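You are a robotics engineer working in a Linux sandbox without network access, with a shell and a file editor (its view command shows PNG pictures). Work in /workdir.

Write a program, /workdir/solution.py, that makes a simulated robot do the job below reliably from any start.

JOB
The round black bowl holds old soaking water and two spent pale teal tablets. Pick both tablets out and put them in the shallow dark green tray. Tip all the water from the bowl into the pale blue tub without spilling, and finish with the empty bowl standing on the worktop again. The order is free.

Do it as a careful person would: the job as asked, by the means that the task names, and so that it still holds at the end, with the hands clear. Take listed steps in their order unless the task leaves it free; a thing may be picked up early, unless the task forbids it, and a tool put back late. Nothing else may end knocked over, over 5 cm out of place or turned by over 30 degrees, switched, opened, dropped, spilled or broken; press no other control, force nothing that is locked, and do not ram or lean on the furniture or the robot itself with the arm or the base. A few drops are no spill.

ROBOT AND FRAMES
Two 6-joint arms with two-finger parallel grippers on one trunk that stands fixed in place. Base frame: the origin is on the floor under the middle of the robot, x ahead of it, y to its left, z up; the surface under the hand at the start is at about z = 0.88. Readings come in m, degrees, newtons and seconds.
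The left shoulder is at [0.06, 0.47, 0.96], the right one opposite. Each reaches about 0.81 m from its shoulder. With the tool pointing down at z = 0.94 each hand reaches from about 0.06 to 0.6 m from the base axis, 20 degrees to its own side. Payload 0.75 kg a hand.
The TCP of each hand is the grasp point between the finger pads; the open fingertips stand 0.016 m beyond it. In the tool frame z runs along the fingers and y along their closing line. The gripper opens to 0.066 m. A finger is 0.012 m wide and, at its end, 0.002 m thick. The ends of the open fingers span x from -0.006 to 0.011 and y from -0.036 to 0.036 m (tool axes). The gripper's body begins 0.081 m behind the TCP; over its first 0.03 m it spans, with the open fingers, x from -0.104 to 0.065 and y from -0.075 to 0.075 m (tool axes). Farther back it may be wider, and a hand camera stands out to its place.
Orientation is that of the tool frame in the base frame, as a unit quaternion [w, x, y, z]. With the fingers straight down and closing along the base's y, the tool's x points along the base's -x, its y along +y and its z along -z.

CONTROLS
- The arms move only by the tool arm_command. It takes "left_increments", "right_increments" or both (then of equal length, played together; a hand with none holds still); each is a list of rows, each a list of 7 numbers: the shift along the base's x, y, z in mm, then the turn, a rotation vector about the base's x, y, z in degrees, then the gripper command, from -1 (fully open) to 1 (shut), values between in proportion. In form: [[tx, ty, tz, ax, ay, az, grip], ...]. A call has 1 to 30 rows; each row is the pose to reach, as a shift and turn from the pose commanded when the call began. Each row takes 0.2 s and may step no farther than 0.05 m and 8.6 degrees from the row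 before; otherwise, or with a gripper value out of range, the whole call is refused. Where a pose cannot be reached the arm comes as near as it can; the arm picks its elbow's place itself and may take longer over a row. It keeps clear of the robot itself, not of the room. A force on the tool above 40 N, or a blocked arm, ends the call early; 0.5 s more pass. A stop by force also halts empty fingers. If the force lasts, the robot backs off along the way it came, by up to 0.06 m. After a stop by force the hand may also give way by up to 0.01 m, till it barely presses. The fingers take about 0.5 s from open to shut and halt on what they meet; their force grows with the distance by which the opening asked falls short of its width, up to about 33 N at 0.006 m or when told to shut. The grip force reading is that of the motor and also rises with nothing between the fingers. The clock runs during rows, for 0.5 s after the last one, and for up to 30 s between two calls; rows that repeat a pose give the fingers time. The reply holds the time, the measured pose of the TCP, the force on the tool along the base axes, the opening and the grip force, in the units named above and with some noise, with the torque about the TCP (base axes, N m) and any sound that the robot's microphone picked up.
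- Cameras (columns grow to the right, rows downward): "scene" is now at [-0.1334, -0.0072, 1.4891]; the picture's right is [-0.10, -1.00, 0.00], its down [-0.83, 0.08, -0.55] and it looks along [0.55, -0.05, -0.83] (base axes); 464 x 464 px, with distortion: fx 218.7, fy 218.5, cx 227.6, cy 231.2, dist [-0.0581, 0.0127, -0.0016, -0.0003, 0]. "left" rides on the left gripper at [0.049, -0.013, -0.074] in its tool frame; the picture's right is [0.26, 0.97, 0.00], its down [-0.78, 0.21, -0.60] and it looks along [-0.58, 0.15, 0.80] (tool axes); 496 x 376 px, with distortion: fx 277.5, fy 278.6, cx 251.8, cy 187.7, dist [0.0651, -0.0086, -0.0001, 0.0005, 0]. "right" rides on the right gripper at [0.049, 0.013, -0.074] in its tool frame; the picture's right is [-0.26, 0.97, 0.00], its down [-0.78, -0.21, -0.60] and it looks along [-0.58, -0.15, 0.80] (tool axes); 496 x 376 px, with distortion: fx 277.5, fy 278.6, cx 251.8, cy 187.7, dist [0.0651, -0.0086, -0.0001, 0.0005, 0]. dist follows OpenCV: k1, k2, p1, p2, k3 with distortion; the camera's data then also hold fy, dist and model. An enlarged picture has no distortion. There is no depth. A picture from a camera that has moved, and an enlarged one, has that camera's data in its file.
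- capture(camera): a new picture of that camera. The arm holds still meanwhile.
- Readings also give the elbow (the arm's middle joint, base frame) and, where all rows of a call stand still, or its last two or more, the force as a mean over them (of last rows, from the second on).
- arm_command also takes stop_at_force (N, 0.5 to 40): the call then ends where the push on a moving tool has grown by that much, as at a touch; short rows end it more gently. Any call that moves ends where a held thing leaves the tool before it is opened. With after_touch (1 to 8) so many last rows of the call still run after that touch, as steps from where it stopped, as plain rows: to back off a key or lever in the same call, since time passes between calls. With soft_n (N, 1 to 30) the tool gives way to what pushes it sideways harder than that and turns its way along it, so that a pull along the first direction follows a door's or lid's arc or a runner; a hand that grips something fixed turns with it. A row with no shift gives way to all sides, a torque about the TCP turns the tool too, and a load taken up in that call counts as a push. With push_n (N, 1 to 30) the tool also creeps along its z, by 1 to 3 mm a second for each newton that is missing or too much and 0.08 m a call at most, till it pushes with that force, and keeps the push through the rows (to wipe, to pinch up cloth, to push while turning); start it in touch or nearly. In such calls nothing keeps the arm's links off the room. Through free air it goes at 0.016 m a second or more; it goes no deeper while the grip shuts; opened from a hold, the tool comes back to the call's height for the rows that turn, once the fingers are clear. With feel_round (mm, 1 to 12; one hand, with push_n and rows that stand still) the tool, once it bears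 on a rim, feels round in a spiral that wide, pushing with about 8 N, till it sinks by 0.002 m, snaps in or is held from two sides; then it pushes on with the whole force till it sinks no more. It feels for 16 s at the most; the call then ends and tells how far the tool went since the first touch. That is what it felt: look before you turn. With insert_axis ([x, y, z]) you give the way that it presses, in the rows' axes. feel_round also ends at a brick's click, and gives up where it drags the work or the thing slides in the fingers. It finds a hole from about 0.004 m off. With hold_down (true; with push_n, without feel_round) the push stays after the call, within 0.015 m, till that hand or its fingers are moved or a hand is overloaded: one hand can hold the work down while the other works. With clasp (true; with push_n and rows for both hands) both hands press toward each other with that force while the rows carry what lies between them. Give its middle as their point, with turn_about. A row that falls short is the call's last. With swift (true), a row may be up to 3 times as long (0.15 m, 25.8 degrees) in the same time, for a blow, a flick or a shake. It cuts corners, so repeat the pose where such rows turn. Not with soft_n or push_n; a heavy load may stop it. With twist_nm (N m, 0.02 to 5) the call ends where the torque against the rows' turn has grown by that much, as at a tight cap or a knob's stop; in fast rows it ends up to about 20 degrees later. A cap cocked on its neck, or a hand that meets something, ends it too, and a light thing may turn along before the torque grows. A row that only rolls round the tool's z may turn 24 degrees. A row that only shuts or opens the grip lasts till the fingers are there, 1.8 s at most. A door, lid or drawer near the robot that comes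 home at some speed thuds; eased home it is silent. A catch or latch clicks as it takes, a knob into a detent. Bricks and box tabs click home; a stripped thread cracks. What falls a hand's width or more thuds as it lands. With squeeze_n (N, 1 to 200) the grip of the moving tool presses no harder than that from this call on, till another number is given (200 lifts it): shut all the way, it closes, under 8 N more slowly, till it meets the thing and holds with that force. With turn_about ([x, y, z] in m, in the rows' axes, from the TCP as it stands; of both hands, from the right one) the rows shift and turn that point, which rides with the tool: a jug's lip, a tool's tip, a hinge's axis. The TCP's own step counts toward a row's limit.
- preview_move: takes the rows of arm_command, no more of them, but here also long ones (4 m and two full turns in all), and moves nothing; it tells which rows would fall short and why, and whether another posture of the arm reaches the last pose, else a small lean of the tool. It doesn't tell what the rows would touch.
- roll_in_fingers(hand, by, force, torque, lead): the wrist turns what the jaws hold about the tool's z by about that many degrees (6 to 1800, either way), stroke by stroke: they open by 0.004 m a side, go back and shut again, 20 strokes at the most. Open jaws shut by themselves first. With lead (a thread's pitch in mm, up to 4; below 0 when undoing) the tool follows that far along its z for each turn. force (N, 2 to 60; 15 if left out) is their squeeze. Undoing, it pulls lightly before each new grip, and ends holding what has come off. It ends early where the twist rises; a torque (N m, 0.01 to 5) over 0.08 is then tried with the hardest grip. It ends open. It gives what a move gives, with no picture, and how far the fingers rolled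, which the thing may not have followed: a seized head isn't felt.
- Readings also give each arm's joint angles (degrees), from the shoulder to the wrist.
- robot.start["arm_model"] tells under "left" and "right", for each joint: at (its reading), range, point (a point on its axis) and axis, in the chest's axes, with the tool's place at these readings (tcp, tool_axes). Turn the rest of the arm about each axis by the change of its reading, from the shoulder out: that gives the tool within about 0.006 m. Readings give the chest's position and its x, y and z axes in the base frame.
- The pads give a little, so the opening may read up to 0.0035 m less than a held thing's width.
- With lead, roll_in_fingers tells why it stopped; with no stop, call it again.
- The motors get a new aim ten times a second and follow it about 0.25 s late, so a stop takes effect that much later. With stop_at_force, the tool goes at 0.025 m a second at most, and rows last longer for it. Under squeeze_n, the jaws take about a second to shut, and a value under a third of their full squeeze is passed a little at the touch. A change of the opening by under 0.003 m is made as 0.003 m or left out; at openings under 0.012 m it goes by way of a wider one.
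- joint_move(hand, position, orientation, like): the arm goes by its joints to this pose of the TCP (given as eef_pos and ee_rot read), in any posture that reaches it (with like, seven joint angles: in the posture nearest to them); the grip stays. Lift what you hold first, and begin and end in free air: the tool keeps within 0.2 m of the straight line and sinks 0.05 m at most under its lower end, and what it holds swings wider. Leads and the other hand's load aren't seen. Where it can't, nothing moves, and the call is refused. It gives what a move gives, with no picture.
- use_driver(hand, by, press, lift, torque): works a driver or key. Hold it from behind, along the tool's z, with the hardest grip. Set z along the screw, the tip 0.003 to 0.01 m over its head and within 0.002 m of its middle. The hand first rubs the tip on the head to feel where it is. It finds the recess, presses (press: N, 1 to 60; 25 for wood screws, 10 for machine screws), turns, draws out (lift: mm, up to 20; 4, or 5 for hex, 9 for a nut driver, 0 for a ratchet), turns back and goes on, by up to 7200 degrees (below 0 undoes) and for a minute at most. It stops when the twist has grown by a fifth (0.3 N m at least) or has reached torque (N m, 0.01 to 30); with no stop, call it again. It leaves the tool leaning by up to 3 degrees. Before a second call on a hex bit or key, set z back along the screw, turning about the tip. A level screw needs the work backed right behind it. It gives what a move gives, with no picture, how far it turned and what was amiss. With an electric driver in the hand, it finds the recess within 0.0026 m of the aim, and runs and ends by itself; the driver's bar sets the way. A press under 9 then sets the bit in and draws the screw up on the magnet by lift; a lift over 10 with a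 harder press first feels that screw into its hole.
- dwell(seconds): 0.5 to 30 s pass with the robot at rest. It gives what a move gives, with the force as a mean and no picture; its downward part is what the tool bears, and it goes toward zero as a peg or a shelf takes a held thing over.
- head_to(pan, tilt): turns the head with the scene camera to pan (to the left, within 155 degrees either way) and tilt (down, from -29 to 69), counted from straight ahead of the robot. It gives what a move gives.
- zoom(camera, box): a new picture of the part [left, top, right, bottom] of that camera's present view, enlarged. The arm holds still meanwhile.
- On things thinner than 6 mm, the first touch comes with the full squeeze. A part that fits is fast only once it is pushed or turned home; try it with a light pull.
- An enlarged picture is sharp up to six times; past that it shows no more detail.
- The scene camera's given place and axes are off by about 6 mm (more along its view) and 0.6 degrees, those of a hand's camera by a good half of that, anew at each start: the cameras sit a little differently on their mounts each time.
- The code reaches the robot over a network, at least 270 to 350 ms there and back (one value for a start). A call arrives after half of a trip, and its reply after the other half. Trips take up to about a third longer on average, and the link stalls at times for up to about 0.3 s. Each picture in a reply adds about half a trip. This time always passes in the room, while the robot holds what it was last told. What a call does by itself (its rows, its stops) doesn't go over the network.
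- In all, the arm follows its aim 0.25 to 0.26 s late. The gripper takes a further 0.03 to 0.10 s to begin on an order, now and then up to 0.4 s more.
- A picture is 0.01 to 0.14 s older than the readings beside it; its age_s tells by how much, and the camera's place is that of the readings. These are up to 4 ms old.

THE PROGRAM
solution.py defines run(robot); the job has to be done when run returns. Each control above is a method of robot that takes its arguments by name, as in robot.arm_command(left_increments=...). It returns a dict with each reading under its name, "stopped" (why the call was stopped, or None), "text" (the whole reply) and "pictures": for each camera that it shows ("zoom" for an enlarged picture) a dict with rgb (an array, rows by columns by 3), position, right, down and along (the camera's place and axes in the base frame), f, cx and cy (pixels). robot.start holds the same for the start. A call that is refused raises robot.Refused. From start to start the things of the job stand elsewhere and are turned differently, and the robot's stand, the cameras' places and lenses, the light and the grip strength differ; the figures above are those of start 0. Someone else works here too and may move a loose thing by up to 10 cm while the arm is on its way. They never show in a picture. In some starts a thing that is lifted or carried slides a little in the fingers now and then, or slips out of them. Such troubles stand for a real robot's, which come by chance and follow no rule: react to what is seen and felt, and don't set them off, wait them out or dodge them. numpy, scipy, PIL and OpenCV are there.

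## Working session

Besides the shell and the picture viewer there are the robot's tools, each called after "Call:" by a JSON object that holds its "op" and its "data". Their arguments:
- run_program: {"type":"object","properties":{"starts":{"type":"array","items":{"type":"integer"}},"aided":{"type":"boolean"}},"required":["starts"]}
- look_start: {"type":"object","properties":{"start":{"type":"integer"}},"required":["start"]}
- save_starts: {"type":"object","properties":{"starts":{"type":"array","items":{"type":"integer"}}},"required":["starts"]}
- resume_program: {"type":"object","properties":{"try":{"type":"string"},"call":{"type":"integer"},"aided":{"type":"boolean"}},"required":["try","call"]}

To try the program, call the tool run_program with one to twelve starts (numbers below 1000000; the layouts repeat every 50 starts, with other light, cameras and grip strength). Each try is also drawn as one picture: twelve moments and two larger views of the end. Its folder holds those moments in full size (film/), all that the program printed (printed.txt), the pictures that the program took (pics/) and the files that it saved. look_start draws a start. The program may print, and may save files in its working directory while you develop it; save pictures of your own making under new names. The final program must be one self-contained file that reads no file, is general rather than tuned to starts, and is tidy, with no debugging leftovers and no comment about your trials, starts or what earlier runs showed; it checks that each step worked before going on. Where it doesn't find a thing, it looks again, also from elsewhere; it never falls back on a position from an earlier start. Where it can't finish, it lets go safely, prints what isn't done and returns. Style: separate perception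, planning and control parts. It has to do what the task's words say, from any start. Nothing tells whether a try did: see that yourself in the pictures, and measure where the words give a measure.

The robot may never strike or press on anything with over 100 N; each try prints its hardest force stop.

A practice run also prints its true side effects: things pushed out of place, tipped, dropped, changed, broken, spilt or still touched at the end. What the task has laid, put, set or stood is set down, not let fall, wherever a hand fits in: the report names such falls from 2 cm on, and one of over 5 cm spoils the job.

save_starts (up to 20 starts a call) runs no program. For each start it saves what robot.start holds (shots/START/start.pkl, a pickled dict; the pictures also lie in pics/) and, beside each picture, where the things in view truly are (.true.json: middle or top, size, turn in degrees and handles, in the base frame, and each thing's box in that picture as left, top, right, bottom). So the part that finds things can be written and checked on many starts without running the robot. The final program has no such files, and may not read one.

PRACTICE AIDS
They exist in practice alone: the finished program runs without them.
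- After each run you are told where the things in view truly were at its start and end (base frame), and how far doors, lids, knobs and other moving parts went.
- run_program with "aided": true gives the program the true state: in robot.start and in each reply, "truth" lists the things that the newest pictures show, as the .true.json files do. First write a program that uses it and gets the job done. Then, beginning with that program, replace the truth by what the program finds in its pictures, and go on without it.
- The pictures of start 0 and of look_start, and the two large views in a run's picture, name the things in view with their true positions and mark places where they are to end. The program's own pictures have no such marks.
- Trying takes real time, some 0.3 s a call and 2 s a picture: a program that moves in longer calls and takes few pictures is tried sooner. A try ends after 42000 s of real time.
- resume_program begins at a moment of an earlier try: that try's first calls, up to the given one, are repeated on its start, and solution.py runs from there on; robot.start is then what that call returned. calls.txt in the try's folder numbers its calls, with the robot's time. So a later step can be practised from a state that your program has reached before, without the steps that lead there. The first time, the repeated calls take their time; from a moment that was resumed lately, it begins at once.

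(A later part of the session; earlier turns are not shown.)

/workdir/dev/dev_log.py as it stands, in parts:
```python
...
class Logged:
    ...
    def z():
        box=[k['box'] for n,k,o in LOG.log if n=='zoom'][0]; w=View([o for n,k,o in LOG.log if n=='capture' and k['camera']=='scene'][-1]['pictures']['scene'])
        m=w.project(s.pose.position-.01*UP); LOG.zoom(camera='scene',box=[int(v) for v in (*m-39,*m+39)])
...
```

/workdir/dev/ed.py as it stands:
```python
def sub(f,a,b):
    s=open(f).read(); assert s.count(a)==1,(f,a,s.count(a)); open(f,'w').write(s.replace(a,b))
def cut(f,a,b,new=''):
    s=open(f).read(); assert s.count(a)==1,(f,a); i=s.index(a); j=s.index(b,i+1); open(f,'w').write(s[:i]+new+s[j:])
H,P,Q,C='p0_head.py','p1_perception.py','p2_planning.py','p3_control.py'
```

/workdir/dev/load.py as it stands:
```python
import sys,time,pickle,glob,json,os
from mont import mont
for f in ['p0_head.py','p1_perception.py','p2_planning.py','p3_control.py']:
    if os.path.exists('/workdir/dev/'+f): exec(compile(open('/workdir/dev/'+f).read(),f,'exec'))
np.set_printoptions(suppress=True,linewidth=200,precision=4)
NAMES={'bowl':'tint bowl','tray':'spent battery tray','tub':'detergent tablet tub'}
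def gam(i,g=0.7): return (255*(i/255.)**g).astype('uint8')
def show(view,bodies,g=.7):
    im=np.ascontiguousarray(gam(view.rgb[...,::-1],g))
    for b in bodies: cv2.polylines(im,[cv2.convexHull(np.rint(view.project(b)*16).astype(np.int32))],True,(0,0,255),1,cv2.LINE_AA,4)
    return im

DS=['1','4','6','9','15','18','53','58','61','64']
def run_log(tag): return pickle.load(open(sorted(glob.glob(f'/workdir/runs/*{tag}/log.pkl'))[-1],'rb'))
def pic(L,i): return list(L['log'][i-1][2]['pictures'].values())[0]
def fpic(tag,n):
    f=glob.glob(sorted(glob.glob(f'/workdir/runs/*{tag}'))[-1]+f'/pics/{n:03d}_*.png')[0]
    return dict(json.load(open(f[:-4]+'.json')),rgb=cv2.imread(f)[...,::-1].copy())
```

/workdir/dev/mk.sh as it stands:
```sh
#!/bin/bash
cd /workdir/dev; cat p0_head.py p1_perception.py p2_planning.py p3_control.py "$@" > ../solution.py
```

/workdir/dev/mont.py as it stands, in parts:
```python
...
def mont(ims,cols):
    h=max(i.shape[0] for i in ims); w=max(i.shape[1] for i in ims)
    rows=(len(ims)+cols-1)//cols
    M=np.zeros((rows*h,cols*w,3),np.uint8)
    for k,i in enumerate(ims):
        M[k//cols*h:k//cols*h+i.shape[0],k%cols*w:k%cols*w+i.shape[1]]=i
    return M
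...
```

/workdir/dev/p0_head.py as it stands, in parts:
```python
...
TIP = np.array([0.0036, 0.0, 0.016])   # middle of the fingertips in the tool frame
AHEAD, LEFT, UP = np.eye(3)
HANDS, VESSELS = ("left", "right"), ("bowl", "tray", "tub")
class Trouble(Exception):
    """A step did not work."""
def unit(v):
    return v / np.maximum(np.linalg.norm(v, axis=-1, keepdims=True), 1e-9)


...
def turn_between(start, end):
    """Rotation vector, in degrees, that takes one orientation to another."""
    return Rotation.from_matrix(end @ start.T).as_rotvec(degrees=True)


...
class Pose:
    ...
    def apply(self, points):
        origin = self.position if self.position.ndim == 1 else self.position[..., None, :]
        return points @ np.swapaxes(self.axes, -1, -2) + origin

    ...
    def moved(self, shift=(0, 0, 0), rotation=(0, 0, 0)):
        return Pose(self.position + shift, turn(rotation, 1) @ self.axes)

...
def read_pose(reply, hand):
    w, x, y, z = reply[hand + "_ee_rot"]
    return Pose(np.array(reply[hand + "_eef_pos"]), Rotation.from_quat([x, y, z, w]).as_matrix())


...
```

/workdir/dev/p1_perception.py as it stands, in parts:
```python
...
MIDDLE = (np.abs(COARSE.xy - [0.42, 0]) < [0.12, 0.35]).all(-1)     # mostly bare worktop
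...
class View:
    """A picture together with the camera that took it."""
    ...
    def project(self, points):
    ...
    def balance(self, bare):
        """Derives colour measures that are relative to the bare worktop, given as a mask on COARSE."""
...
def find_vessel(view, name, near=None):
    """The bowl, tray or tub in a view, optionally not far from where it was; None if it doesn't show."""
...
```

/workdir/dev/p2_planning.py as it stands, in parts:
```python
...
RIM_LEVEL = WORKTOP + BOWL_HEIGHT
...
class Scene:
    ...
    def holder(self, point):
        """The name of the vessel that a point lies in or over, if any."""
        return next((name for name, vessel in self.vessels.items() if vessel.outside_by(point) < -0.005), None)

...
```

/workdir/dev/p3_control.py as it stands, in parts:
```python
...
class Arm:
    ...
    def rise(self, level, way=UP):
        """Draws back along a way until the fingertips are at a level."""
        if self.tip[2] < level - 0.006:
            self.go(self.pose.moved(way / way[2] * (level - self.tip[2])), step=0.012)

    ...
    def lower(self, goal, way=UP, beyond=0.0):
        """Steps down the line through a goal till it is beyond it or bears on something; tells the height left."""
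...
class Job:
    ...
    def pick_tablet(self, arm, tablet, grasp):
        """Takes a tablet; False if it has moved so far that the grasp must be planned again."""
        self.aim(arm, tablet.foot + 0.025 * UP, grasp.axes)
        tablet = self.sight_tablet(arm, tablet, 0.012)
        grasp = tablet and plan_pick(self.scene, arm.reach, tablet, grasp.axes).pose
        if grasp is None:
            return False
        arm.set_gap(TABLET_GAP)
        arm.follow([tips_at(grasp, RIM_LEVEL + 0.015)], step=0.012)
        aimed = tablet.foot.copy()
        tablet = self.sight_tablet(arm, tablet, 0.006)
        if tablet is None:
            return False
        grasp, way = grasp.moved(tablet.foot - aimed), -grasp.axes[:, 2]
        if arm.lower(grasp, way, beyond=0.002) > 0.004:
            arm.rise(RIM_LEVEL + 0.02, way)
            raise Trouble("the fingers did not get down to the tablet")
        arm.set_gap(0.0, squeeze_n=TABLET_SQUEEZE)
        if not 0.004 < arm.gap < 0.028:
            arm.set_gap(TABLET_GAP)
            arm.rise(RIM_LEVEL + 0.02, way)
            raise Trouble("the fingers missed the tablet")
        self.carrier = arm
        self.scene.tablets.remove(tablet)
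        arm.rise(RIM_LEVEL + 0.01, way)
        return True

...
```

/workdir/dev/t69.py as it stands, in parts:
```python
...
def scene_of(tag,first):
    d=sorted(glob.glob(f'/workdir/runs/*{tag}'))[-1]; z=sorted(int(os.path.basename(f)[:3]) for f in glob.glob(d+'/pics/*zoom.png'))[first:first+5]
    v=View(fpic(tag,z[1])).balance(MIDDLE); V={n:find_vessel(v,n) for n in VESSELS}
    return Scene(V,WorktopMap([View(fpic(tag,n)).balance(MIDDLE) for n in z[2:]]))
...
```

```bash
cd /workdir/dev; cat > chk.py <<'EOF'
from load import *
ims=[]
for tag in sys.argv[1:]:
    d=sorted(glob.glob(f'/workdir/runs/*{tag}'))[-1]; z=sorted(int(os.path.basename(f)[:3]) for f in glob.glob(d+'/pics/*zoom.png'))
    P=[fpic(tag,n) for n in z[-8:]]; f0=min(p['f'] for p in P); p=[p for p in P if p['f']<f0*1.1][-1]
    v=View(p).balance(MIDDLE); V=[find_vessel(v,n) for n in VESSELS]; px=np.vstack([v.project(t.points) for t in V if t])
    lo,hi=px.min(0)-25,px.max(0)+25; c=(lo+hi)/2; h=max((hi-lo)*[1,1.25])/2
    M=np.array([[250/h,0,250-250/h*c[0]],[0,250/h,200-250/h*c[1]]])
    im=cv2.warpAffine(gam(np.clip(v.rgb/np.percentile(v.rgb,99)*255,0,255),.8)[...,::-1].copy(),M,(500,400),flags=cv2.INTER_CUBIC)
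    cv2.putText(im,tag[-11:],(5,18),0,.6,(0,255,255),2); ims.append(im)
cv2.imwrite('v.png',mont(ims,min(3,len(ims))))
EOF
python3 chk.py 037_start2{0,1,2,3,4,5}; ./mk.sh dev_log.py; cat dev_log.py
```

```text
import pickle
class Logged:
    def __init__(s,r): s.r=r; s.start=r.start; s.Refused=r.Refused; s.log=[]; s.notes=[]
    def __getattr__(s,n):
        def f(**k):
            o=getattr(s.r,n)(**k); s.log.append((n,k,o)); return o
        return f
def _fmt(x):
    if isinstance(x,Thing): return '%s(%.4f %.4f y%.0f s%.2f)'%(x.name,*x.foot[:2],x.yaw,x.support)
    if isinstance(x,(list,tuple)): return '['+' '.join(map(_fmt,x))+']'
    if isinstance(x,Pose): return 'P%s yaw%.0f lean%.0f'%(x.position.round(4),bearing(-x.axes[:,0]),lean_of(x)) if x.position.ndim==1 else 'Poses'
    if isinstance(x,(float,np.ndarray)): return str(np.round(x,4))
    return type(x).__name__ if isinstance(x,(View,Arm)) else str(x)
def note(*a): LOG.notes.append((len(LOG.log),' '.join(map(_fmt,a))))
def _wrap(owner,name,after):
    g=globals(); f=g[name] if owner is None else getattr(owner,name)
    def w(*a,**k):
        try: r=f(*a,**k)
        except Trouble as e: note(name,'TROUBLE',str(e)[:150]); raise
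        note(name,*after(r,*a)); return r
    if owner is None: g[name]=w
    else: setattr(owner,name,w)
_wrap(None,'find_vessel',lambda r,v,n,*a:[n,r])
_wrap(None,'find_tablets',lambda r,*a:[r])
_wrap(None,'has_left',lambda r,v,t:[t.name,bool(r)])
_wrap(None,'holds_water',lambda r,*a:[bool(r)])
_wrap(WorktopMap,'locate',lambda r,*a:[r is not None])
_wrap(None,'range_error',lambda r,*a:[r])
_wrap(Arm,'look',lambda r,s,*a:[s.hand,(s.calibration.error(s.reading)*[[1000],[1]]).ravel().round(1),'off',(s.calibration.offsets*np.r_[[1]*6,[1000]*3]).round(1),'rest',(s.calibration.unexplained*np.r_[[1000]*3,1,1,1]).round(1),'mount',((s.mount.position-s.nominal.position)*1000).round(1),float(s.mount_support)])
_wrap(Arm,'lower',lambda r,s,g,*a:[s.hand,'miss',((s.pose.position-g.position)*1000).round(1),'F',s.upward_force,g,'margin',float(s.reach.margin(g))])
_wrap(Arm,'set_gap',lambda r,s,g:[s.hand,g,'->',s.gap])
for _n in ('pick_tablet','place_tablet','take_bowl','stand_bowl','pour','check_result','survey','move_tablets','bring_bowl_nearer','anything_moved','check_seat'): _wrap(Job,_n,lambda r,*a:[r])
_run=run
_wait=Arm.wait
def _w(s,t):
    def z():
        box=[k['box'] for n,k,o in LOG.log if n=='zoom'][0]; w=View([o for n,k,o in LOG.log if n=='capture' and k['camera']=='scene'][-1]['pictures']['scene'])
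        m=w.project(s.pose.position-.01*UP); LOG.zoom(camera='scene',box=[int(v) for v in (*m-39,*m+39)])
    if t>10 and WATCH: z()
    _wait(s,t)
    if t>10 and WATCH: z()
WATCH=False
Arm.wait=_w
MOST_SETBACKS=6
def run(robot):
    global LOG
    LOG=Logged(robot)
    try: _run(LOG)
    finally:
        if 'replay' not in vars(type(robot)): pickle.dump(dict(start=robot.start,log=LOG.log,notes=LOG.notes),open('log.pkl','wb'))
```

View /workdir/dev/v.png

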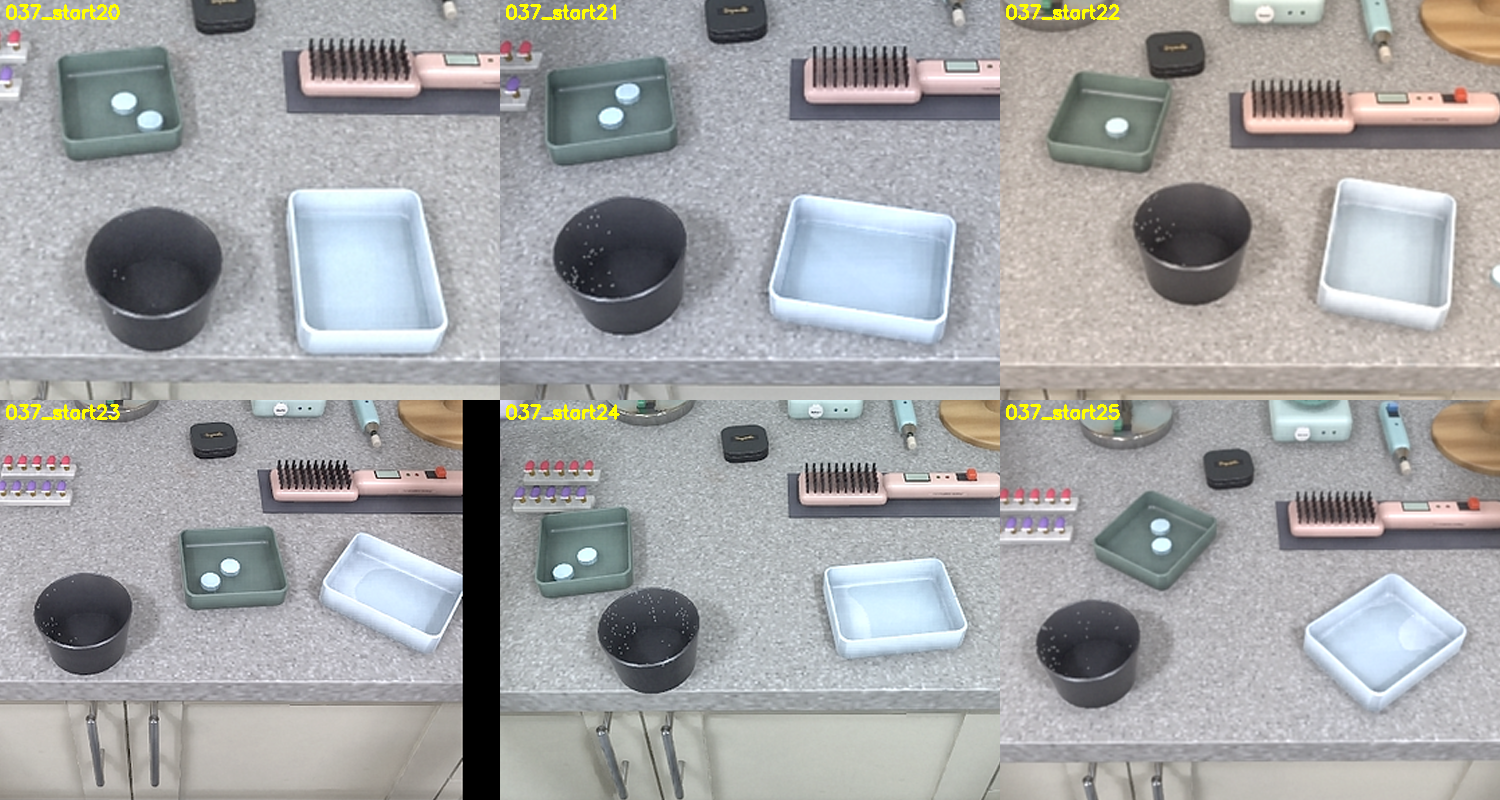

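Call:
{"op": "run_program", "data": {"starts": [22,72]}}

```text
start 22: the program ran to its end; ended at 558 s after 339 calls; force stops 0; side effects: none; picture: runs/038_start22/film.png
truly, at the start (base frame, m): cleaning tablet middle [0.407, -0.01, 0.888], turned -93.0 degrees; spent battery tray middle [0.58, 0.095, 0.895], turned -101.0 degrees; cleaning tablet middle [0.409, 0.022, 0.888], turned -93.0 degrees; tint bowl middle [0.408, 0.006, 0.91], turned -93.0 degrees; detergent tablet tub middle [0.398, -0.169, 0.897], turned -13.0 degrees; heated hair brush middle [0.598, -0.18, 0.901], turned -90.0 degrees; press-on nail holder middle [0.578, 0.28, 0.894], turned -90.0 degrees; heat mat middle [0.598, -0.18, 0.881], turned -90.0 degrees; heated hair brush switch middle [0.598, -0.271, 0.916], slid to -0.0 (shut 0.0, open 0.013)
truly, at the end (base frame, m): cleaning tablet middle [0.577, 0.089, 0.887], turned -29.0 degrees; spent battery tray middle [0.58, 0.095, 0.895], turned -101.0 degrees; cleaning tablet middle [0.606, 0.097, 0.887], turned -80.0 degrees; tint bowl middle [0.399, 0.005, 0.91], turned -95.0 degrees; detergent tablet tub middle [0.398, -0.169, 0.897], turned -13.0 degrees; brush cup middle [0.448, -0.53, 0.928], turned 0.0 degrees; powder brush middle [0.42, -0.65, 0.888], turned 0.0 degrees; nail lamp start button middle [0.593, 0.415, 0.968], slid to -0.0 (shut 0.0, open 0.003); powder brush middle [0.42, -0.685, 0.888], turned 0.0 degrees; comb middle [0.583, -0.45, 0.883], turned -90.0 degrees; nail polish cap middle [0.596, 0.615, 0.936], turned -63.0 degrees; nail lamp middle [0.623, 0.46, 0.922], turned -90.0 degrees; nail polish bottle middle [0.596, 0.615, 0.905], turned -63.0 degrees; nail polish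 cap middle [0.608, 0.66, 0.936], turned -72.0 degrees; press-on nail holder middle [0.578, 0.28, 0.894], turned -90.0 degrees; nail polish cap middle [0.596, 0.705, 0.936], turned -81.0 degrees
truly, parts that move: heated hair brush switch slides from 0 (shut) to 13 (open) mm: -0 at the start, -0 to -0 on the way, -0 at the end; nail lamp start button slides from 0 (shut) to 3 (open) mm: -0 at the start, -0 to -0 on the way, -0 at the end; felt bit turns from 0 (shut) to 360 (open) degrees: -0 at the start, -0 to -0 on the way, -0 at the end; powder compact lid turns from 0 (shut) to 125 (open) degrees: -0 at the start, -0 to -0 on the way, -0 at the end; make-up mirror switch slides from 0 (shut) to 13 (open) mm: 0 at the start, 0 to 0 on the way, 0 at the end; right vanity bench cupboard door turns from 0 (shut) to 94 (open) degrees: 0 at the start, 0 to 0 on the way, 0 at the end; scrub disc turns from 0 (shut) to 360 (open) degrees: -0 at the start, -0 to -0 on the way, -0 at the end; make-up mirror head turns from 0 (shut) to 30 (open) degrees: 0 at the start, 0 to 0 on the way, 0 at the end
Setback: the bowl is not where it was
Done.

start 72: the program ran to its end; ended at 584 s after 351 calls; force stops 0; side effects: none; picture: runs/038_start72/film.png
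truly, at the start (base frame, m): cleaning tablet middle [0.407, -0.01, 0.888], turned -93.0 degrees; spent battery tray middle [0.58, 0.095, 0.895], turned -101.0 degrees; cleaning tablet middle [0.409, 0.022, 0.888], turned -93.0 degrees; tint bowl middle [0.408, 0.006, 0.91], turned -93.0 degrees; detergent tablet tub middle [0.398, -0.169, 0.897], turned -13.0 degrees; heated hair brush middle [0.598, -0.18, 0.901], turned -90.0 degrees; press-on nail holder middle [0.578, 0.28, 0.894], turned -90.0 degrees; heat mat middle [0.598, -0.18, 0.881], turned -90.0 degrees; heated hair brush switch middle [0.598, -0.271, 0.916], slid to -0.0 (shut 0.0, open 0.013)
truly, at the end (base frame, m): cleaning tablet middle [0.574, 0.09, 0.887], turned -33.0 degrees; spent battery tray middle [0.579, 0.096, 0.895], turned -101.0 degrees; cleaning tablet middle [0.605, 0.091, 0.887], turned -44.0 degrees; tint bowl middle [0.4, -0.003, 0.91], turned -103.0 degrees; detergent tablet tub middle [0.398, -0.169, 0.897], turned -13.0 degrees; brush cup middle [0.448, -0.53, 0.928], turned 0.0 degrees; powder brush middle [0.42, -0.65, 0.888], turned 0.0 degrees; powder brush middle [0.42, -0.685, 0.888], turned 0.0 degrees; nail polish cap middle [0.596, 0.615, 0.936], turned -63.0 degrees; comb middle [0.583, -0.45, 0.883], turned -90.0 degrees; nail lamp middle [0.623, 0.46, 0.922], turned -90.0 degrees; nail polish bottle middle [0.596, 0.615, 0.905], turned -63.0 degrees; nail polish cap middle [0.608, 0.66, 0.936], turned -72.0 degrees
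truly, parts that move: heated hair brush switch slides from 0 (shut) to 13 (open) mm: -0 at the start, -0 to -0 on the way, -0 at the end; nail lamp start button slides from 0 (shut) to 3 (open) mm: -0 at the start, -0 to -0 on the way, -0 at the end; powder compact lid turns from 0 (shut) to 125 (open) degrees: -0 at the start, -0 to -0 on the way, -0 at the end; make-up mirror switch slides from 0 (shut) to 13 (open) mm: 0 at the start, 0 to 0 on the way, 0 at the end; brush washer start button slides from 0 (shut) to 3 (open) mm: -0 at the start, -0 to -0 on the way, -0 at the end; felt bit turns from 0 (shut) to 360 (open) degrees: -0 at the start, -0 to -0 on the way, -0 at the end; make-up mirror head turns from 0 (shut) to 30 (open) degrees: 0 at the start, 0 to 0 on the way, 0 at the end; top right vanity bench drawer slides from 0 (shut) to 615 (open) mm: 0 at the start, 0 to 0 on the way, 0 at the end
Setback: the bowl is not where it was
Done.
```

```bash
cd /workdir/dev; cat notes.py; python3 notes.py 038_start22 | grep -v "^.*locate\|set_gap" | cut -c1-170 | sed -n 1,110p
```

```text
import pickle,sys,glob
L=pickle.load(open(glob.glob(f'/workdir/runs/*{sys.argv[1]}/log.pkl')[0],'rb'))
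for n,t in L['notes']:
    if len(sys.argv)<3 or any(w in t for w in sys.argv[2:]): print(n,t.replace('np.float64','').replace('array','').replace('  ',' '))
4 find_vessel bowl bowl(0.4008 0.0007 y0 s1.00)
5 range_error [ 0.   -0.0007 -0.012 ]
6 find_vessel bowl bowl(0.3994 -0.0003 y0 s1.00)
6 find_vessel tray tray(0.5713 0.0878 y79 s1.00)
6 find_vessel tub tub(0.3886 -0.1745 y166 s1.00)
9 survey None
10 find_tablets []
12 look right [-9.3 -1.9 -0.6 0.5 -1.8 -3.5] off [ -0.  -0.8  0.8  0.1 -1.8  3.5 -10.4 -3.1 -0.5] rest [-0.4 -0.1 -0.2 0. -0.1 -0. ] mount [-1.1 3.2 1. ] 0.6402
14 look right [-10.8 -0.9  1.3  1.8 -0.7 -3.4] off [ 0.1 -0.3  0.3  0.1 -1.7  3.6 -12.2 -5.5 -0.6] rest [-0.3 -0.4 -0.5 0. -0.1 0. ] mount [-1.1 3.2 1. ] 0.6402
14 find_vessel bowl bowl(0.3991 -0.0013 y0 s0.89)
14 find_tablets [tablet(0.3996 0.0141 y0 s1.00) tablet(0.3986 -0.0164 y0 s1.00)]
14 find_tablets []
14 find_tablets []
14 find_tablets []
18 look left [ 0.1 -4.8 -1.6 5.8 -3.6 -4.8] off [-2.9 0.3 -0.1 7.  0.1 0.7 -2.9 -8.6 0. ] rest [-0.1 -0.3 0.  0.1 -0. -0. ] mount [ 2.7 -1.8 -6. ] 0.6389
20 look left [ -6. -10.8 -10.1  5.3 -5.2 -2.5] off [ -2.6  0.2  0.1  7.2 -0.1  0.9 -3.9 -11.1  0.4] rest [ 0. -0.1 -0.  0.1 -0.  0.1] mount [ 2.7 -1.8 -6. ] 0.6389
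20 find_vessel bowl bowl(0.4001 -0.0003 y0 s0.80)
20 find_tablets [tablet(0.3990 -0.0160 y-0 s1.00) tablet(0.4007 0.0147 y-0 s1.00)]
23 look left [ -7.3 -10.5 -10.  5.2 -5.3 -3.1] off [ -2.5  0.2  0.2  7.2 -0.1  0.9 -4. -11.4  0.5] rest [ 0.  0.2 0.1 0.1 -0.  0.1] mount [ 2.7 -1.8 -6. ] 0.6389
23 find_vessel bowl bowl(0.4000 -0.0002 y0 s0.87)
23 find_tablets [tablet(0.3990 -0.0161 y0 s1.00) tablet(0.4006 0.0149 y-0 s1.00)]
37 lower left miss [-0.2 -2.8 1.1] F 16.8 P[ 0.399 -0.0157 0.9014] yaw-94 lean16 margin 0.0278
40 pick_tablet True
55 look left [ -9.5 -17.2 -3.3  6.6 -4.2 -4.2] off [ -2.5  0.2  0.1  7.2 -0.  1.  -4.6 -11.9  0.6] rest [-0.1 0.1 0.1 0.1 -0. -0. ] mount [ 2.7 -1.8 -6. ] 0.6389
55 find_vessel tray tray(0.5690 0.0878 y79 s0.49)
55 find_tablets []
61 lower left miss [ 0.8 -0.5 -0.1] F 5.8 P[0.5657 0.0834 0.9055] yaw-30 lean30 margin 0.0413
67 look left [ -5.9 -12.7 -3.5  6.3 -4.3 -3.1] off [ -2.5  0.2  0.1  7.2 -0.1  1.  -4.7 -12.  0.7] rest [-0.2 -0.1 -0.1 0. -0. -0. ] mount [ 2.7 -1.8 -6. ] 0.6389
67 find_vessel tray tray(0.5701 0.0876 y79 s0.99)
67 find_tablets [tablet(0.5680 0.0815 y-0 s1.00)]
67 place_tablet None
71 look right [-10.5 -1.4  1.5  1.6 -0.4 -3.6] off [ 0.  -0.2  0.1  0.1 -1.8  3.5 -13.4 -5.7 -0.7] rest [-0.2 -0.4 -0.4 0.2 -0.1 -0. ] mount [-1.1 3.2 1. ] 0.6402
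71 find_vessel bowl bowl(0.3960 0.0106 y0 s0.91)
71 find_tablets [tablet(0.3964 0.0266 y0 s1.00)]
71 pick_tablet False
73 look right [-10.6 -1.4  1.7  1.8 -0.4 -3.6] off [ 0.  -0.2  0.1  0.1 -1.8  3.5 -13.8 -5.8 -0.7] rest [-0. -0.4 -0.2 0.1 -0.1 -0. ] mount [-1.1 3.2 1. ] 0.6402
73 find_vessel bowl bowl(0.3959 0.0110 y0 s0.87)
73 find_tablets [tablet(0.3960 0.0265 y0 s1.00)]
76 look right [-10.5 -1.2  1.3  1.7 -0.4 -3.6] off [ -0.  -0.1 -0.1  0.1 -1.8  3.4 -14.6 -5.9 -0.7] rest [-0.1 -0.1 -0.4 0.1 -0.2 0. ] mount [-1.1 3.2 1. ] 0.6402
76 find_vessel bowl bowl(0.3961 0.0113 y0 s0.82)
76 find_tablets [tablet(0.3967 0.0272 y0 s1.00)]
90 lower right miss [0. 0.6 1.6] F 10.2 P[0.3967 0.0268 0.9014] yaw88 lean16 margin 0.0045
93 pick_tablet True
102 look right [-10.1 -0.6  2.5  1.9 -0.2 -3.7] off [ -0.1 -0.  -0.2  0.1 -1.8  3.4 -15.3 -5.6 -0.7] rest [ 0.2 0.1 0.2 0. -0.2 -0.1] mount [-1.1 3.2 1. ] 0.6402
103 find_vessel bowl bowl(0.3880 0.0005 y0 s0.70)
103 has_left bowl True
103 anything_moved TROUBLE the bowl is not where it was
103 place_tablet TROUBLE the bowl is not where it was
103 move_tablets TROUBLE the bowl is not where it was
127 lower right miss [-0.3 1. -0.2] F 7.3 P[ 0.3555 -0.282  0.8993] yaw75 lean20 margin 0.0501
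133 find_vessel bowl bowl(0.3893 0.0018 y0 s1.00)
134 range_error [-0.   0.   0.0004]
135 find_vessel bowl bowl(0.3878 0.0010 y0 s1.00)
135 find_vessel tray tray(0.5713 0.0877 y79 s1.00)
135 find_vessel tub tub(0.3882 -0.1743 y166 s1.00)
138 survey None
139 find_tablets [tablet(0.5663 0.0817 y0 s1.00)]
141 look right [-9.4 -1.5 -0.9 0.5 -1.8 -3.4] off [ -0.1  0.  -0.2  0.1 -1.7  3.3 -15.4 -5.4 -0.6] rest [ 0.1 0.7 0.1 -0.1 0.1 0. ] mount [-1.1 3.2 1. ] 0.6402
141 find_tablets [tablet(0.3539 -0.2800 y-0 s1.00)]
143 look right [-9.4 -1.  0.  0.9 -1.4 -3.5] off [ -0.2  0.  -0.2  0.1 -1.7  3.3 -15.4 -5.2 -0.6] rest [ 0.2 0.6 -0.1 -0.2 0.2 -0.1] mount [-1.1 3.2 1. ] 0.6402
143 find_tablets [tablet(0.3558 -0.2800 y-0 s0.67)]
146 look right [-8.8 -1.9 0.3 0.9 -1.4 -3.6] off [ -0.1  0.  -0.2  0.1 -1.7  3.4 -15.3 -5.2 -0.7] rest [ 0.2 0.1 -0.2 -0.1 0.2 -0.1] mount [-1.1 3.2 1. ] 0.6402
146 find_tablets [tablet(0.3536 -0.2797 y-0 s0.82)]
159 lower right miss [ 0.5 -0.3 0. ] F 14.1 P[ 0.3572 -0.2799 0.896 ] yaw-4 lean-0 margin 0.0802
162 pick_tablet True
179 look right [-13.5  0.4  0.1  3.1 -0.1 -2.5] off [ -0.2  0.1 -0.3  0.1 -1.6  3.3 -15.6 -5.  -0.6] rest [-0.4 -0.5 -0.4 -0.2 0.2 -0.2] mount [-1.1 3.2 1. ] 0.6402
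180 find_vessel bowl bowl(0.3875 0.0005 y0 s0.62)
180 has_left bowl False
180 find_vessel tray tray(0.5712 0.0877 y79 s1.00)
180 find_vessel tub None
180 has_left tub False
180 anything_moved False
186 lower right miss [0.2 0.5 0.6] F 5.2 P[ 0.3151 -0.064  0.9026] yaw-0 lean30 margin 0.0723
187 place_tablet None
193 look left [ -2.4 -10.3 -0.4  2.9 -6.3 -2.1] off [ -2.5  0.1  0.3  7.2 -0.  1.  -3.8 -11.8  0.3] rest [ 0.4 0.9 0. -0.  0.3 0. ] mount [ 2.7 -1.8 -6. ] 0.6389
193 find_tablets [tablet(0.3178 -0.0629 y-0 s0.71)]
196 look left [ -4.5 -13.2  3.1  3.  -6.5 -4.4] off [ -2.5  0.  0.4  7.1 -0.1  1.  -3.6 -11.8  0.4] rest [-0.  0.3 -0.2 0.  0.2 -0. ] mount [ 2.7 -1.8 -6. ] 0.6389
196 find_tablets [tablet(0.3199 -0.0641 y0 s0.79)]
210 lower left miss [ 1.3 -2.3 1.8] F 14.9 P[ 0.3177 -0.0633 0.8963] yaw-20 lean24 margin 0.0477
213 pick_tablet True
239 look left [ -9.7 -23.5  7.6  6.4 -4.4 -4.5] off [ -2.4  0.1  0.3  7.1 -0.  1.  -4.2 -12.1  0.4] rest [-1.3 0.  0.1 0.1 -0.1 0.1] mount [ 2.7 -1.8 -6. ] 0.6389
239 find_vessel tray None
240 find_vessel bowl bowl(0.3878 0.0009 y0 s1.00)
240 find_vessel tray tray(0.5715 0.0882 y79 s0.70)
240 has_left tray False
240 find_vessel tub tub(0.3883 -0.1743 y166 s1.00)
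240 anything_moved False
240 has_left tray False
240 find_tablets []
247 lower left miss [-1.3 -0.3 -0.1] F 2.3 P[0.5912 0.0892 0.9047] yaw-0 lean45 margin 0.0417
252 look left [ -5.1 -11.8 -0.1  5.7 -4.5 -2.3] off [ -2.4  0.1  0.3  7.1 -0.  1.  -4.3 -12.1  0.3] rest [-0.6 0.2 -0.1 -0.1 0. -0. ] mount [ 2.7 -1.8 -6. ] 0.6389
252 find_vessel tray tray(0.5709 0.0871 y79 s0.96)
252 find_tablets [tablet(0.5950 0.0892 y-0 s1.00) tablet(0.5668 0.0818 y0 s1.00)]
252 place_tablet None
252 move_tablets None
255 look right [-11.3  0.1  1.  2.2 -0.5 -3.2] off [ -0.2  0.1 -0.3  0.1 -1.6  3.3 -15.8 -4.9 -0.5] rest [ 0.  0.2 -0.3 -0.1 0. -0. ] mount [-1.1 3.2 1. ] 0.6402
255 find_vessel bowl bowl(0.3874 0.0005 y-0 s0.89)
255 find_tablets []
259 look right [-10.4 -1.  -0.1  0.7 -0.7 -3.7] off [ -0.2  0.1 -0.3  0.1 -1.6  3.3 -15.7 -5.  -0.5] rest [-0.4 -0.1 -0.7 -0.3 -0.1 0. ] mount [-1.1 3.2 1. ] 0.6402
260 find_vessel bowl bowl(0.3878 0.0009 y-0 s1.00)
260 find_vessel tray tray(0.5713 0.0882 y79 s1.00)
260 find_vessel tub tub(0.3886 -0.1741 y166 s0.98)
260 anything_moved False
272 lower right miss [-0.1 0. -1.4] F 6.0 P[ 0.3721 -0.0424 0.92 ] yaw-22 lean-10 margin 0.0409
278 take_bowl P[3.874e-01 5.000e-04 8.800e-01] yaw66 lean-0
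281 find_vessel bowl bowl(0.3981 -0.0016 y0 s0.88)
281 check_seat None
287 find_vessel bowl bowl(0.3819 -0.2080 y-0 s0.99)
287 check_seat None
294 look right [-10.1 -1.3  0.8  2.  -1.8 -2.9] off [ -0.2  0.1 -0.3  0.1 -1.6  3.3 -15.7 -4.9 -0.6] rest [-0.2 0.4 0. -0.1 -0. -0. ] mount [-1.1 3.2 1. ] 0.6402
```

```bash
cd /workdir/dev; cat tr.py; cat > t72.py <<'EOF'
from load import *
# bowl displacement (truth) during tablet picks in aided runs, by phase
for d in sorted(glob.glob('/workdir/runs/0*_start*')):
    tag=os.path.basename(d)
    if int(tag[:3]) not in (25,29,31,33): continue
    L=run_log(tag); N=L['notes']; log=L['log']
    def bowl(i):
        for j in range(i,0,-1):
            o=log[j-1][2]
            for t in o.get('truth',[]) or []:
                if t['name']==NAMES['bowl']: return np.array(t['centre'][:2])
        return np.full(2,np.nan)
    out=[]
    for k,(n,t) in enumerate(N):
        if t.startswith('pick_tablet True'):
            lo=[(m,s) for m,s in N[:k] if s.startswith('lower')][-1]; lk=[m for m,s in N[:k] if s.startswith('look')][-1]
            nx=[m for m,s in N[k:] if s.startswith('look')]; nx=nx[0] if nx else n
            pts=[lk,lo[0],lo[0]+1,n,nx]; B=[bowl(i) for i in pts]
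            out.append(lo[1].split()[1][0]+' '+' '.join(lo[1].split()[-4:-2])+' '+str([int(round(1000*np.linalg.norm(b-a))) for a,b in zip(B,B[1:])]))
    print(tag,' | '.join(out))
EOF
python3 t72.py
```

```text
# tr.py RUN [lo hi] : changes of the true places during a run
import pickle,sys,glob,numpy as np
L=pickle.load(open(sorted(glob.glob(f'/workdir/runs/*{sys.argv[1]}/log.pkl'))[-1],'rb'))
lo,hi=(int(sys.argv[2]),int(sys.argv[3])) if len(sys.argv)>3 else (0,9999)
S={'tint bowl':'bowl','spent battery tray':'tray','detergent tablet tub':'tub','cleaning tablet':'tab'}
last={}
for i,(n,k,o) in enumerate(L['log']):
    out=[]; cur={}
    for t in o.get('truth',[]):
        if t['name'] in S: cur.setdefault(S[t['name']],[]).append(np.r_[t['centre'],t['tilt']/3000])
    for key,vs in cur.items():
        for v in vs:
            if not any(np.abs(v-w).max()<.0016 for w in last.get(key,[])):
                out.append('%s(%.0f %.0f %.0f%s)'%(key,*v[:3]*1000,' t%.0f'%(v[3]*3000) if v[3] else '')); 
                l=last.setdefault(key,[])
                if len(l)>=(2 if key=='tab' else 1):
                    others=[w for w in l if not any(u is not v and np.abs(u-w).max()<.0016 for u in vs)] or l
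                    w=min(others,key=lambda w:np.abs(v-w).max()); last[key]=l=[u for u in l if u is not w]
                l.append(v)
    if out and lo<=i+1<=hi: print(i+1,n[:4],*out,end=' | ')
print()
025_start10 l yaw-16 lean14 [1, 5, 10, 0] | l yaw-24 lean-8 [0, 2, 1, 0]
025_start4 l yaw26 lean-8 [0, 3, 2, 0] | l yaw30 lean13 [1, 4, 4, 0]
025_start5 l yaw60 lean13 [1, 3, 2, 0] | l yaw56 lean-8 [4, 4, 2, 0]
025_start6 r yaw20 lean14 [0, 4, 12, 0] | r yaw28 lean-4 [4, 2, 1, 0]
025_start8 l yaw-100 lean14 [1, 3, 5, 0] | l yaw-102 lean-10 [0, 4, 1, 0]
025_start9 l yaw-32 lean15 [2, 4, 9, 0] | l yaw-34 lean-8 [1, 2, 1, 0] | l yaw6 lean-4 [2, 4, 2, 0]
029_start11 l yaw-16 lean-8 [1, 2, 1, 0] | l yaw-12 lean14 [1, 4, 6, 0]
029_start12 l yaw-90 lean14 [2, 4, 8, 0] | l yaw-86 lean-10 [1, 3, 2, 0]
029_start13 l yaw-64 lean-8 [0, 3, 1, 0] | l yaw-74 lean14 [3, 3, 7, 0]
029_start14 l yaw-10 lean14 [0, 4, 8, 0] | l yaw-4 lean-0 [0, 0, 0, 0] | l yaw-14 lean-8 [1, 3, 1, 0]
029_start54 l yaw30 lean-10 [0, 3, 3, 0] | l yaw18 lean14 [1, 3, 6, 0]
029_start60 l yaw-16 lean14 [1, 3, 10, 0] | l yaw-24 lean-10 [1, 4, 1, 0]
031_start15 l yaw38 lean-9 [1, 4, 2, 0] | l yaw40 lean14 [0, 4, 3, 0]
031_start17 l yaw-64 lean-8 [1, 3, 4, 0] | l yaw-60 lean14 [2, 3, 9, 0]
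031_start18 l yaw52 lean13 [2, 4, 0, 0] | l yaw50 lean-10 [1, 6, 4, 0]
031_start19 l yaw70 lean-10 [0, 4, 2, 0] | l yaw-96 lean-8 [2, 3, 1, 0]
031_start50 l yaw6 lean-8 [1, 3, 1, 0] | l yaw-4 lean-8 [1, 3, 2, 0]
031_start60 l yaw-16 lean14 [2, 4, 8, 0] | l yaw-24 lean-10 [0, 4, 1, 0]
033_start15 l yaw38 lean-9 [1, 5, 3, 0] | l yaw44 lean13 [1, 4, 1, 0]
033_start18 l yaw46 lean-9 [1, 4, 2, 0] | l yaw58 lean13 [2, 1, 1, 0] | l yaw-98 lean-0 [2, 4, 2, 0]
033_start51 l yaw-14 lean-8 [1, 3, 1, 0] | l yaw-10 lean14 [1, 4, 9, 0]
033_start52 l yaw-24 lean-8 [1, 2, 1, 0] | l yaw-22 lean14 [0, 3, 8, 0]
033_start53 l yaw-94 lean-10 [0, 3, 1, 0] | l yaw-10 lean4 [0, 0, 0, 0] | l yaw-90 lean14 [1, 1, 9, 0]
033_start66 l yaw-50 lean13 [1, 3, 8, 0] | l yaw-54 lean-8 [1, 1, 1, 0]
```

```bash
cd /workdir/dev; cat > t73.py <<'EOF'
from load import *
for tag in ['025_start10','025_start6','029_start60','031_start17','033_start51','031_start15','033_start15']:
    L=run_log(tag); N=L['notes']; log=L['log']
    def th(i,name):
        return [np.array(t['centre']) for t in log[i-1][2].get('truth',[]) if t['name']==name]
    for k,(n,t) in enumerate(N):
        if t.startswith('pick_tablet True'):
            m,s=[(m,s) for m,s in N[:k] if s.startswith('lower')][-1]; h=s.split()[1]
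            if 'lean1' not in s: continue
            P0=read_pose(log[m-1][2],h); f=unit(-P0.axes[:,0]*[1,1,0]); B=np.array([f,np.cross(UP,f),UP]); b0=th(m,NAMES['bowl'])[0]
            print(tag,h,s.split()[-4:-2])
            for i in range(m,n+1):
                o=log[i-1][2]; P=read_pose(o,h); rows=log[i-1][1][h+'_increments']; b=th(i,NAMES['bowl'])
                tb=min(th(i,'cleaning tablet') or [np.full(3,np.nan)],key=lambda c:np.linalg.norm(c-P.apply(TIP)))
                print('  ',i,'cmd',(B@rows[-1][:3]).round(1),'tip',(B@(P.apply(TIP)-P0.apply(TIP))*1000).round(1),'rot',(B@turn_between(P0.axes,P.axes)).round(1),'bowl',b and (B@(b[0]-b0)*1000).round(1),'tab',(B@(tb-b0)*1000).round(1),'gap',o[h+'_finger_gap'])
EOF
python3 t73.py
```

```text
025_start10 left ['yaw-16', 'lean14']
   34 cmd [ 0.4 -0.3 -3. ] tip [0. 0. 0.] rot [0. 0. 0.] bowl [0. 0. 0.] tab [ 15.8  -1.1 -22. ] gap 0.0316
   35 cmd [-0. -0.  0.] tip [ 1.8  0.  -0.1] rot [ 0.  -0.1  0. ] bowl [ 2.2 -4.6  0. ] tab [ 16.7  -0.8 -21. ] gap 0.0224
   36 cmd [-16.4   1.1  65.1] tip [-18.6   3.4  34.6] rot [1.9 2.9 0.5] bowl [-7.  -0.8  0. ] tab [-3.7  2.1 13. ] gap 0.0224
   37 cmd [ 3.1 -1.8 30.4] tip [-13.4  -0.1  65.3] rot [-0.1 -0.3 -0.2] bowl [-7.  -0.8  0. ] tab [ 1.5 -1.7 44. ] gap 0.0224
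025_start6 right ['yaw20', 'lean14']
   35 cmd [-0.2  0.2 -3. ] tip [0. 0. 0.] rot [0. 0. 0.] bowl [0. 0. 0.] tab [ 15.8  -0.9 -21. ] gap 0.0315
   36 cmd [-0.  0.  0.] tip [1.5 0.2 0. ] rot [ 0.1 -0.3  0.3] bowl [1.5 3.7 0. ] tab [ 17.5   0.5 -21. ] gap 0.0224
   37 cmd [-16.5  -0.4  65.3] tip [-21.1  -2.   27.9] rot [-2.1  3.4  0.2] bowl [-10.4   0.9   0. ] tab [-5.2 -2.2  7. ] gap 0.0224
   38 cmd [ 5.1  1.1 37.4] tip [-14.4   1.6  65.7] rot [ 0.2 -0.3  0.2] bowl [-10.4   0.9   0. ] tab [ 1.7  1.5 44. ] gap 0.0224
029_start60 left ['yaw-16', 'lean14']
   34 cmd [ 0.   0.6 -3. ] tip [0. 0. 0.] rot [0. 0. 0.] bowl [0. 0. 0.] tab [ 15.8  -1.1 -22. ] gap 0.0316
   35 cmd [-0. -0.  0.] tip [ 1.4  1.9 -0.4] rot [ 0.2 -0.1 -0.2] bowl [ 0.7 -2.9  0. ] tab [ 16.5   0.1 -22. ] gap 0.0222
   36 cmd [-16.4   1.2  64.9] tip [-18.6   6.5  35.9] rot [2.  2.7 0.1] bowl [-8.5  0.9  0. ] tab [-2.2  4.6 15. ] gap 0.0222
   37 cmd [ 2.8 -2.9 28.6] tip [-14.4   2.   64.4] rot [ 0.2  0.  -0.5] bowl [-8.5  0.9  0. ] tab [ 1.   0.2 43. ] gap 0.0222
031_start17 left ['yaw-60', 'lean14']
   85 cmd [-1.2  0.8 -3. ] tip [0. 0. 0.] rot [0. 0. 0.] bowl [0. 0. 0.] tab [ 16.2   2.8 -22. ] gap 0.0304
   86 cmd [-0.  0.  0.] tip [ 0.1 -0.5 -0.1] rot [ 0.  -0.1  0.1] bowl [0.5 3.1 0. ] tab [ 16.6   1.4 -21. ] gap 0.0224
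   87 cmd [-16.   -1.9  63.8] tip [-22.   -2.   40.8] rot [-0.   3.4  0.1] bowl [-8.9  2.4  0. ] tab [-4.9 -0.8 19. ] gap 0.0224
   88 cmd [ 5.1 -0.4 22.9] tip [-16.1  -2.4  61.9] rot [-0.   0.3  0.2] bowl [-8.9  2.4  0. ] tab [ 0.9 -0.5 41. ] gap 0.0224
033_start51 left ['yaw-10', 'lean14']
   83 cmd [-0.8  0.6 -3. ] tip [0. 0. 0.] rot [0. 0. 0.] bowl [0. 0. 0.] tab [ 16.3   0.7 -22. ] gap 0.0313
   84 cmd [-0. -0. -0.] tip [0.4 0.9 0. ] rot [ 0.1 -0.1  0.1] bowl [ 0.9 -3.9  0. ] tab [ 16.3   0.7 -22. ] gap 0.0225
   85 cmd [-16.    0.1  65.3] tip [-18.    5.9  40.6] rot [2.3 1.9 0.8] bowl [-5.6  1.8  0. ] tab [-2.1  4.6 19. ] gap 0.0225
   86 cmd [ 1.9 -4.2 24.7] tip [-14.9  -0.9  65.6] rot [0.3 0.1 0.3] bowl [-5.6  1.8  0. ] tab [ 1.4 -1.7 44. ] gap 0.0225
031_start15 left ['yaw40', 'lean14']
   91 cmd [ 0.5  0.6 -3. ] tip [0. 0. 0.] rot [0. 0. 0.] bowl [0. 0. 0.] tab [ 16.2   1.8 -22. ] gap 0.031
   92 cmd [-0. -0.  0.] tip [ 0.  -0.5 -0.1] rot [-0.4  0.  -0.4] bowl [0.5 3.6 0. ] tab [ 16.9   1.2 -21. ] gap 0.0223
   93 cmd [-16.2  -0.5  65.3] tip [-15.4   2.5  61.7] rot [0.3 0.1 0.5] bowl [0.3 6.4 0. ] tab [ 0.5  3.6 40. ] gap 0.0223
033_start15 left ['yaw44', 'lean13']
   91 cmd [ 0.9 -0.  -2.9] tip [0. 0. 0.] rot [0. 0. 0.] bowl [0. 0. 0.] tab [ 15.6   1.4 -22. ] gap 0.0317
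   92 cmd [-0. -0.  0.] tip [ 0.6  0.5 -0.2] rot [-0.1 -0.1 -0.3] bowl [-0.  -4.2  0. ] tab [ 16.3  -0.8 -21. ] gap 0.0223
   93 cmd [-14.6   1.1  65.5] tip [-11.7   3.1  61.1] rot [-0.  -0.2  1. ] bowl [-0.  -2.8  0. ] tab [ 2.8  1.4 40. ] gap 0.0223
```

```bash
cd /workdir/dev; cat > e2.py <<'EOF'
from ed import *
sub(C,'''        grasp, way = grasp.moved(tablet.foot - aimed), -grasp.axes[:, 2]
        if arm.lower(grasp, way, beyond=0.002) > 0.004:
            arm.rise(RIM_LEVEL + 0.02, way)
''','''        grasp, way_in = grasp.moved(tablet.foot - aimed), -grasp.axes[:, 2]
        way_out = UP if self.scene.holder(tablet.foot) else way_in      # a slanting rise would brush a vessel's rim
        if arm.lower(grasp, way_in, beyond=0.002) > 0.004:
            arm.rise(RIM_LEVEL + 0.02, way_out)
''')
sub(C,'''            arm.rise(RIM_LEVEL + 0.02, way)
            raise Trouble("the fingers missed''','''            arm.rise(RIM_LEVEL + 0.02, way_out)
            raise Trouble("the fingers missed''')
sub(C,'''        arm.rise(RIM_LEVEL + 0.01, way)
''','''        arm.rise(RIM_LEVEL + 0.01, way_out)
''')
EOF
python3 e2.py; sed -i "s/'pick_tablet','place_tablet'/'pick_tablet','hand_over','place_tablet'/" dev_log.py; ./mk.sh dev_log.py
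```

```text
(no output)
```

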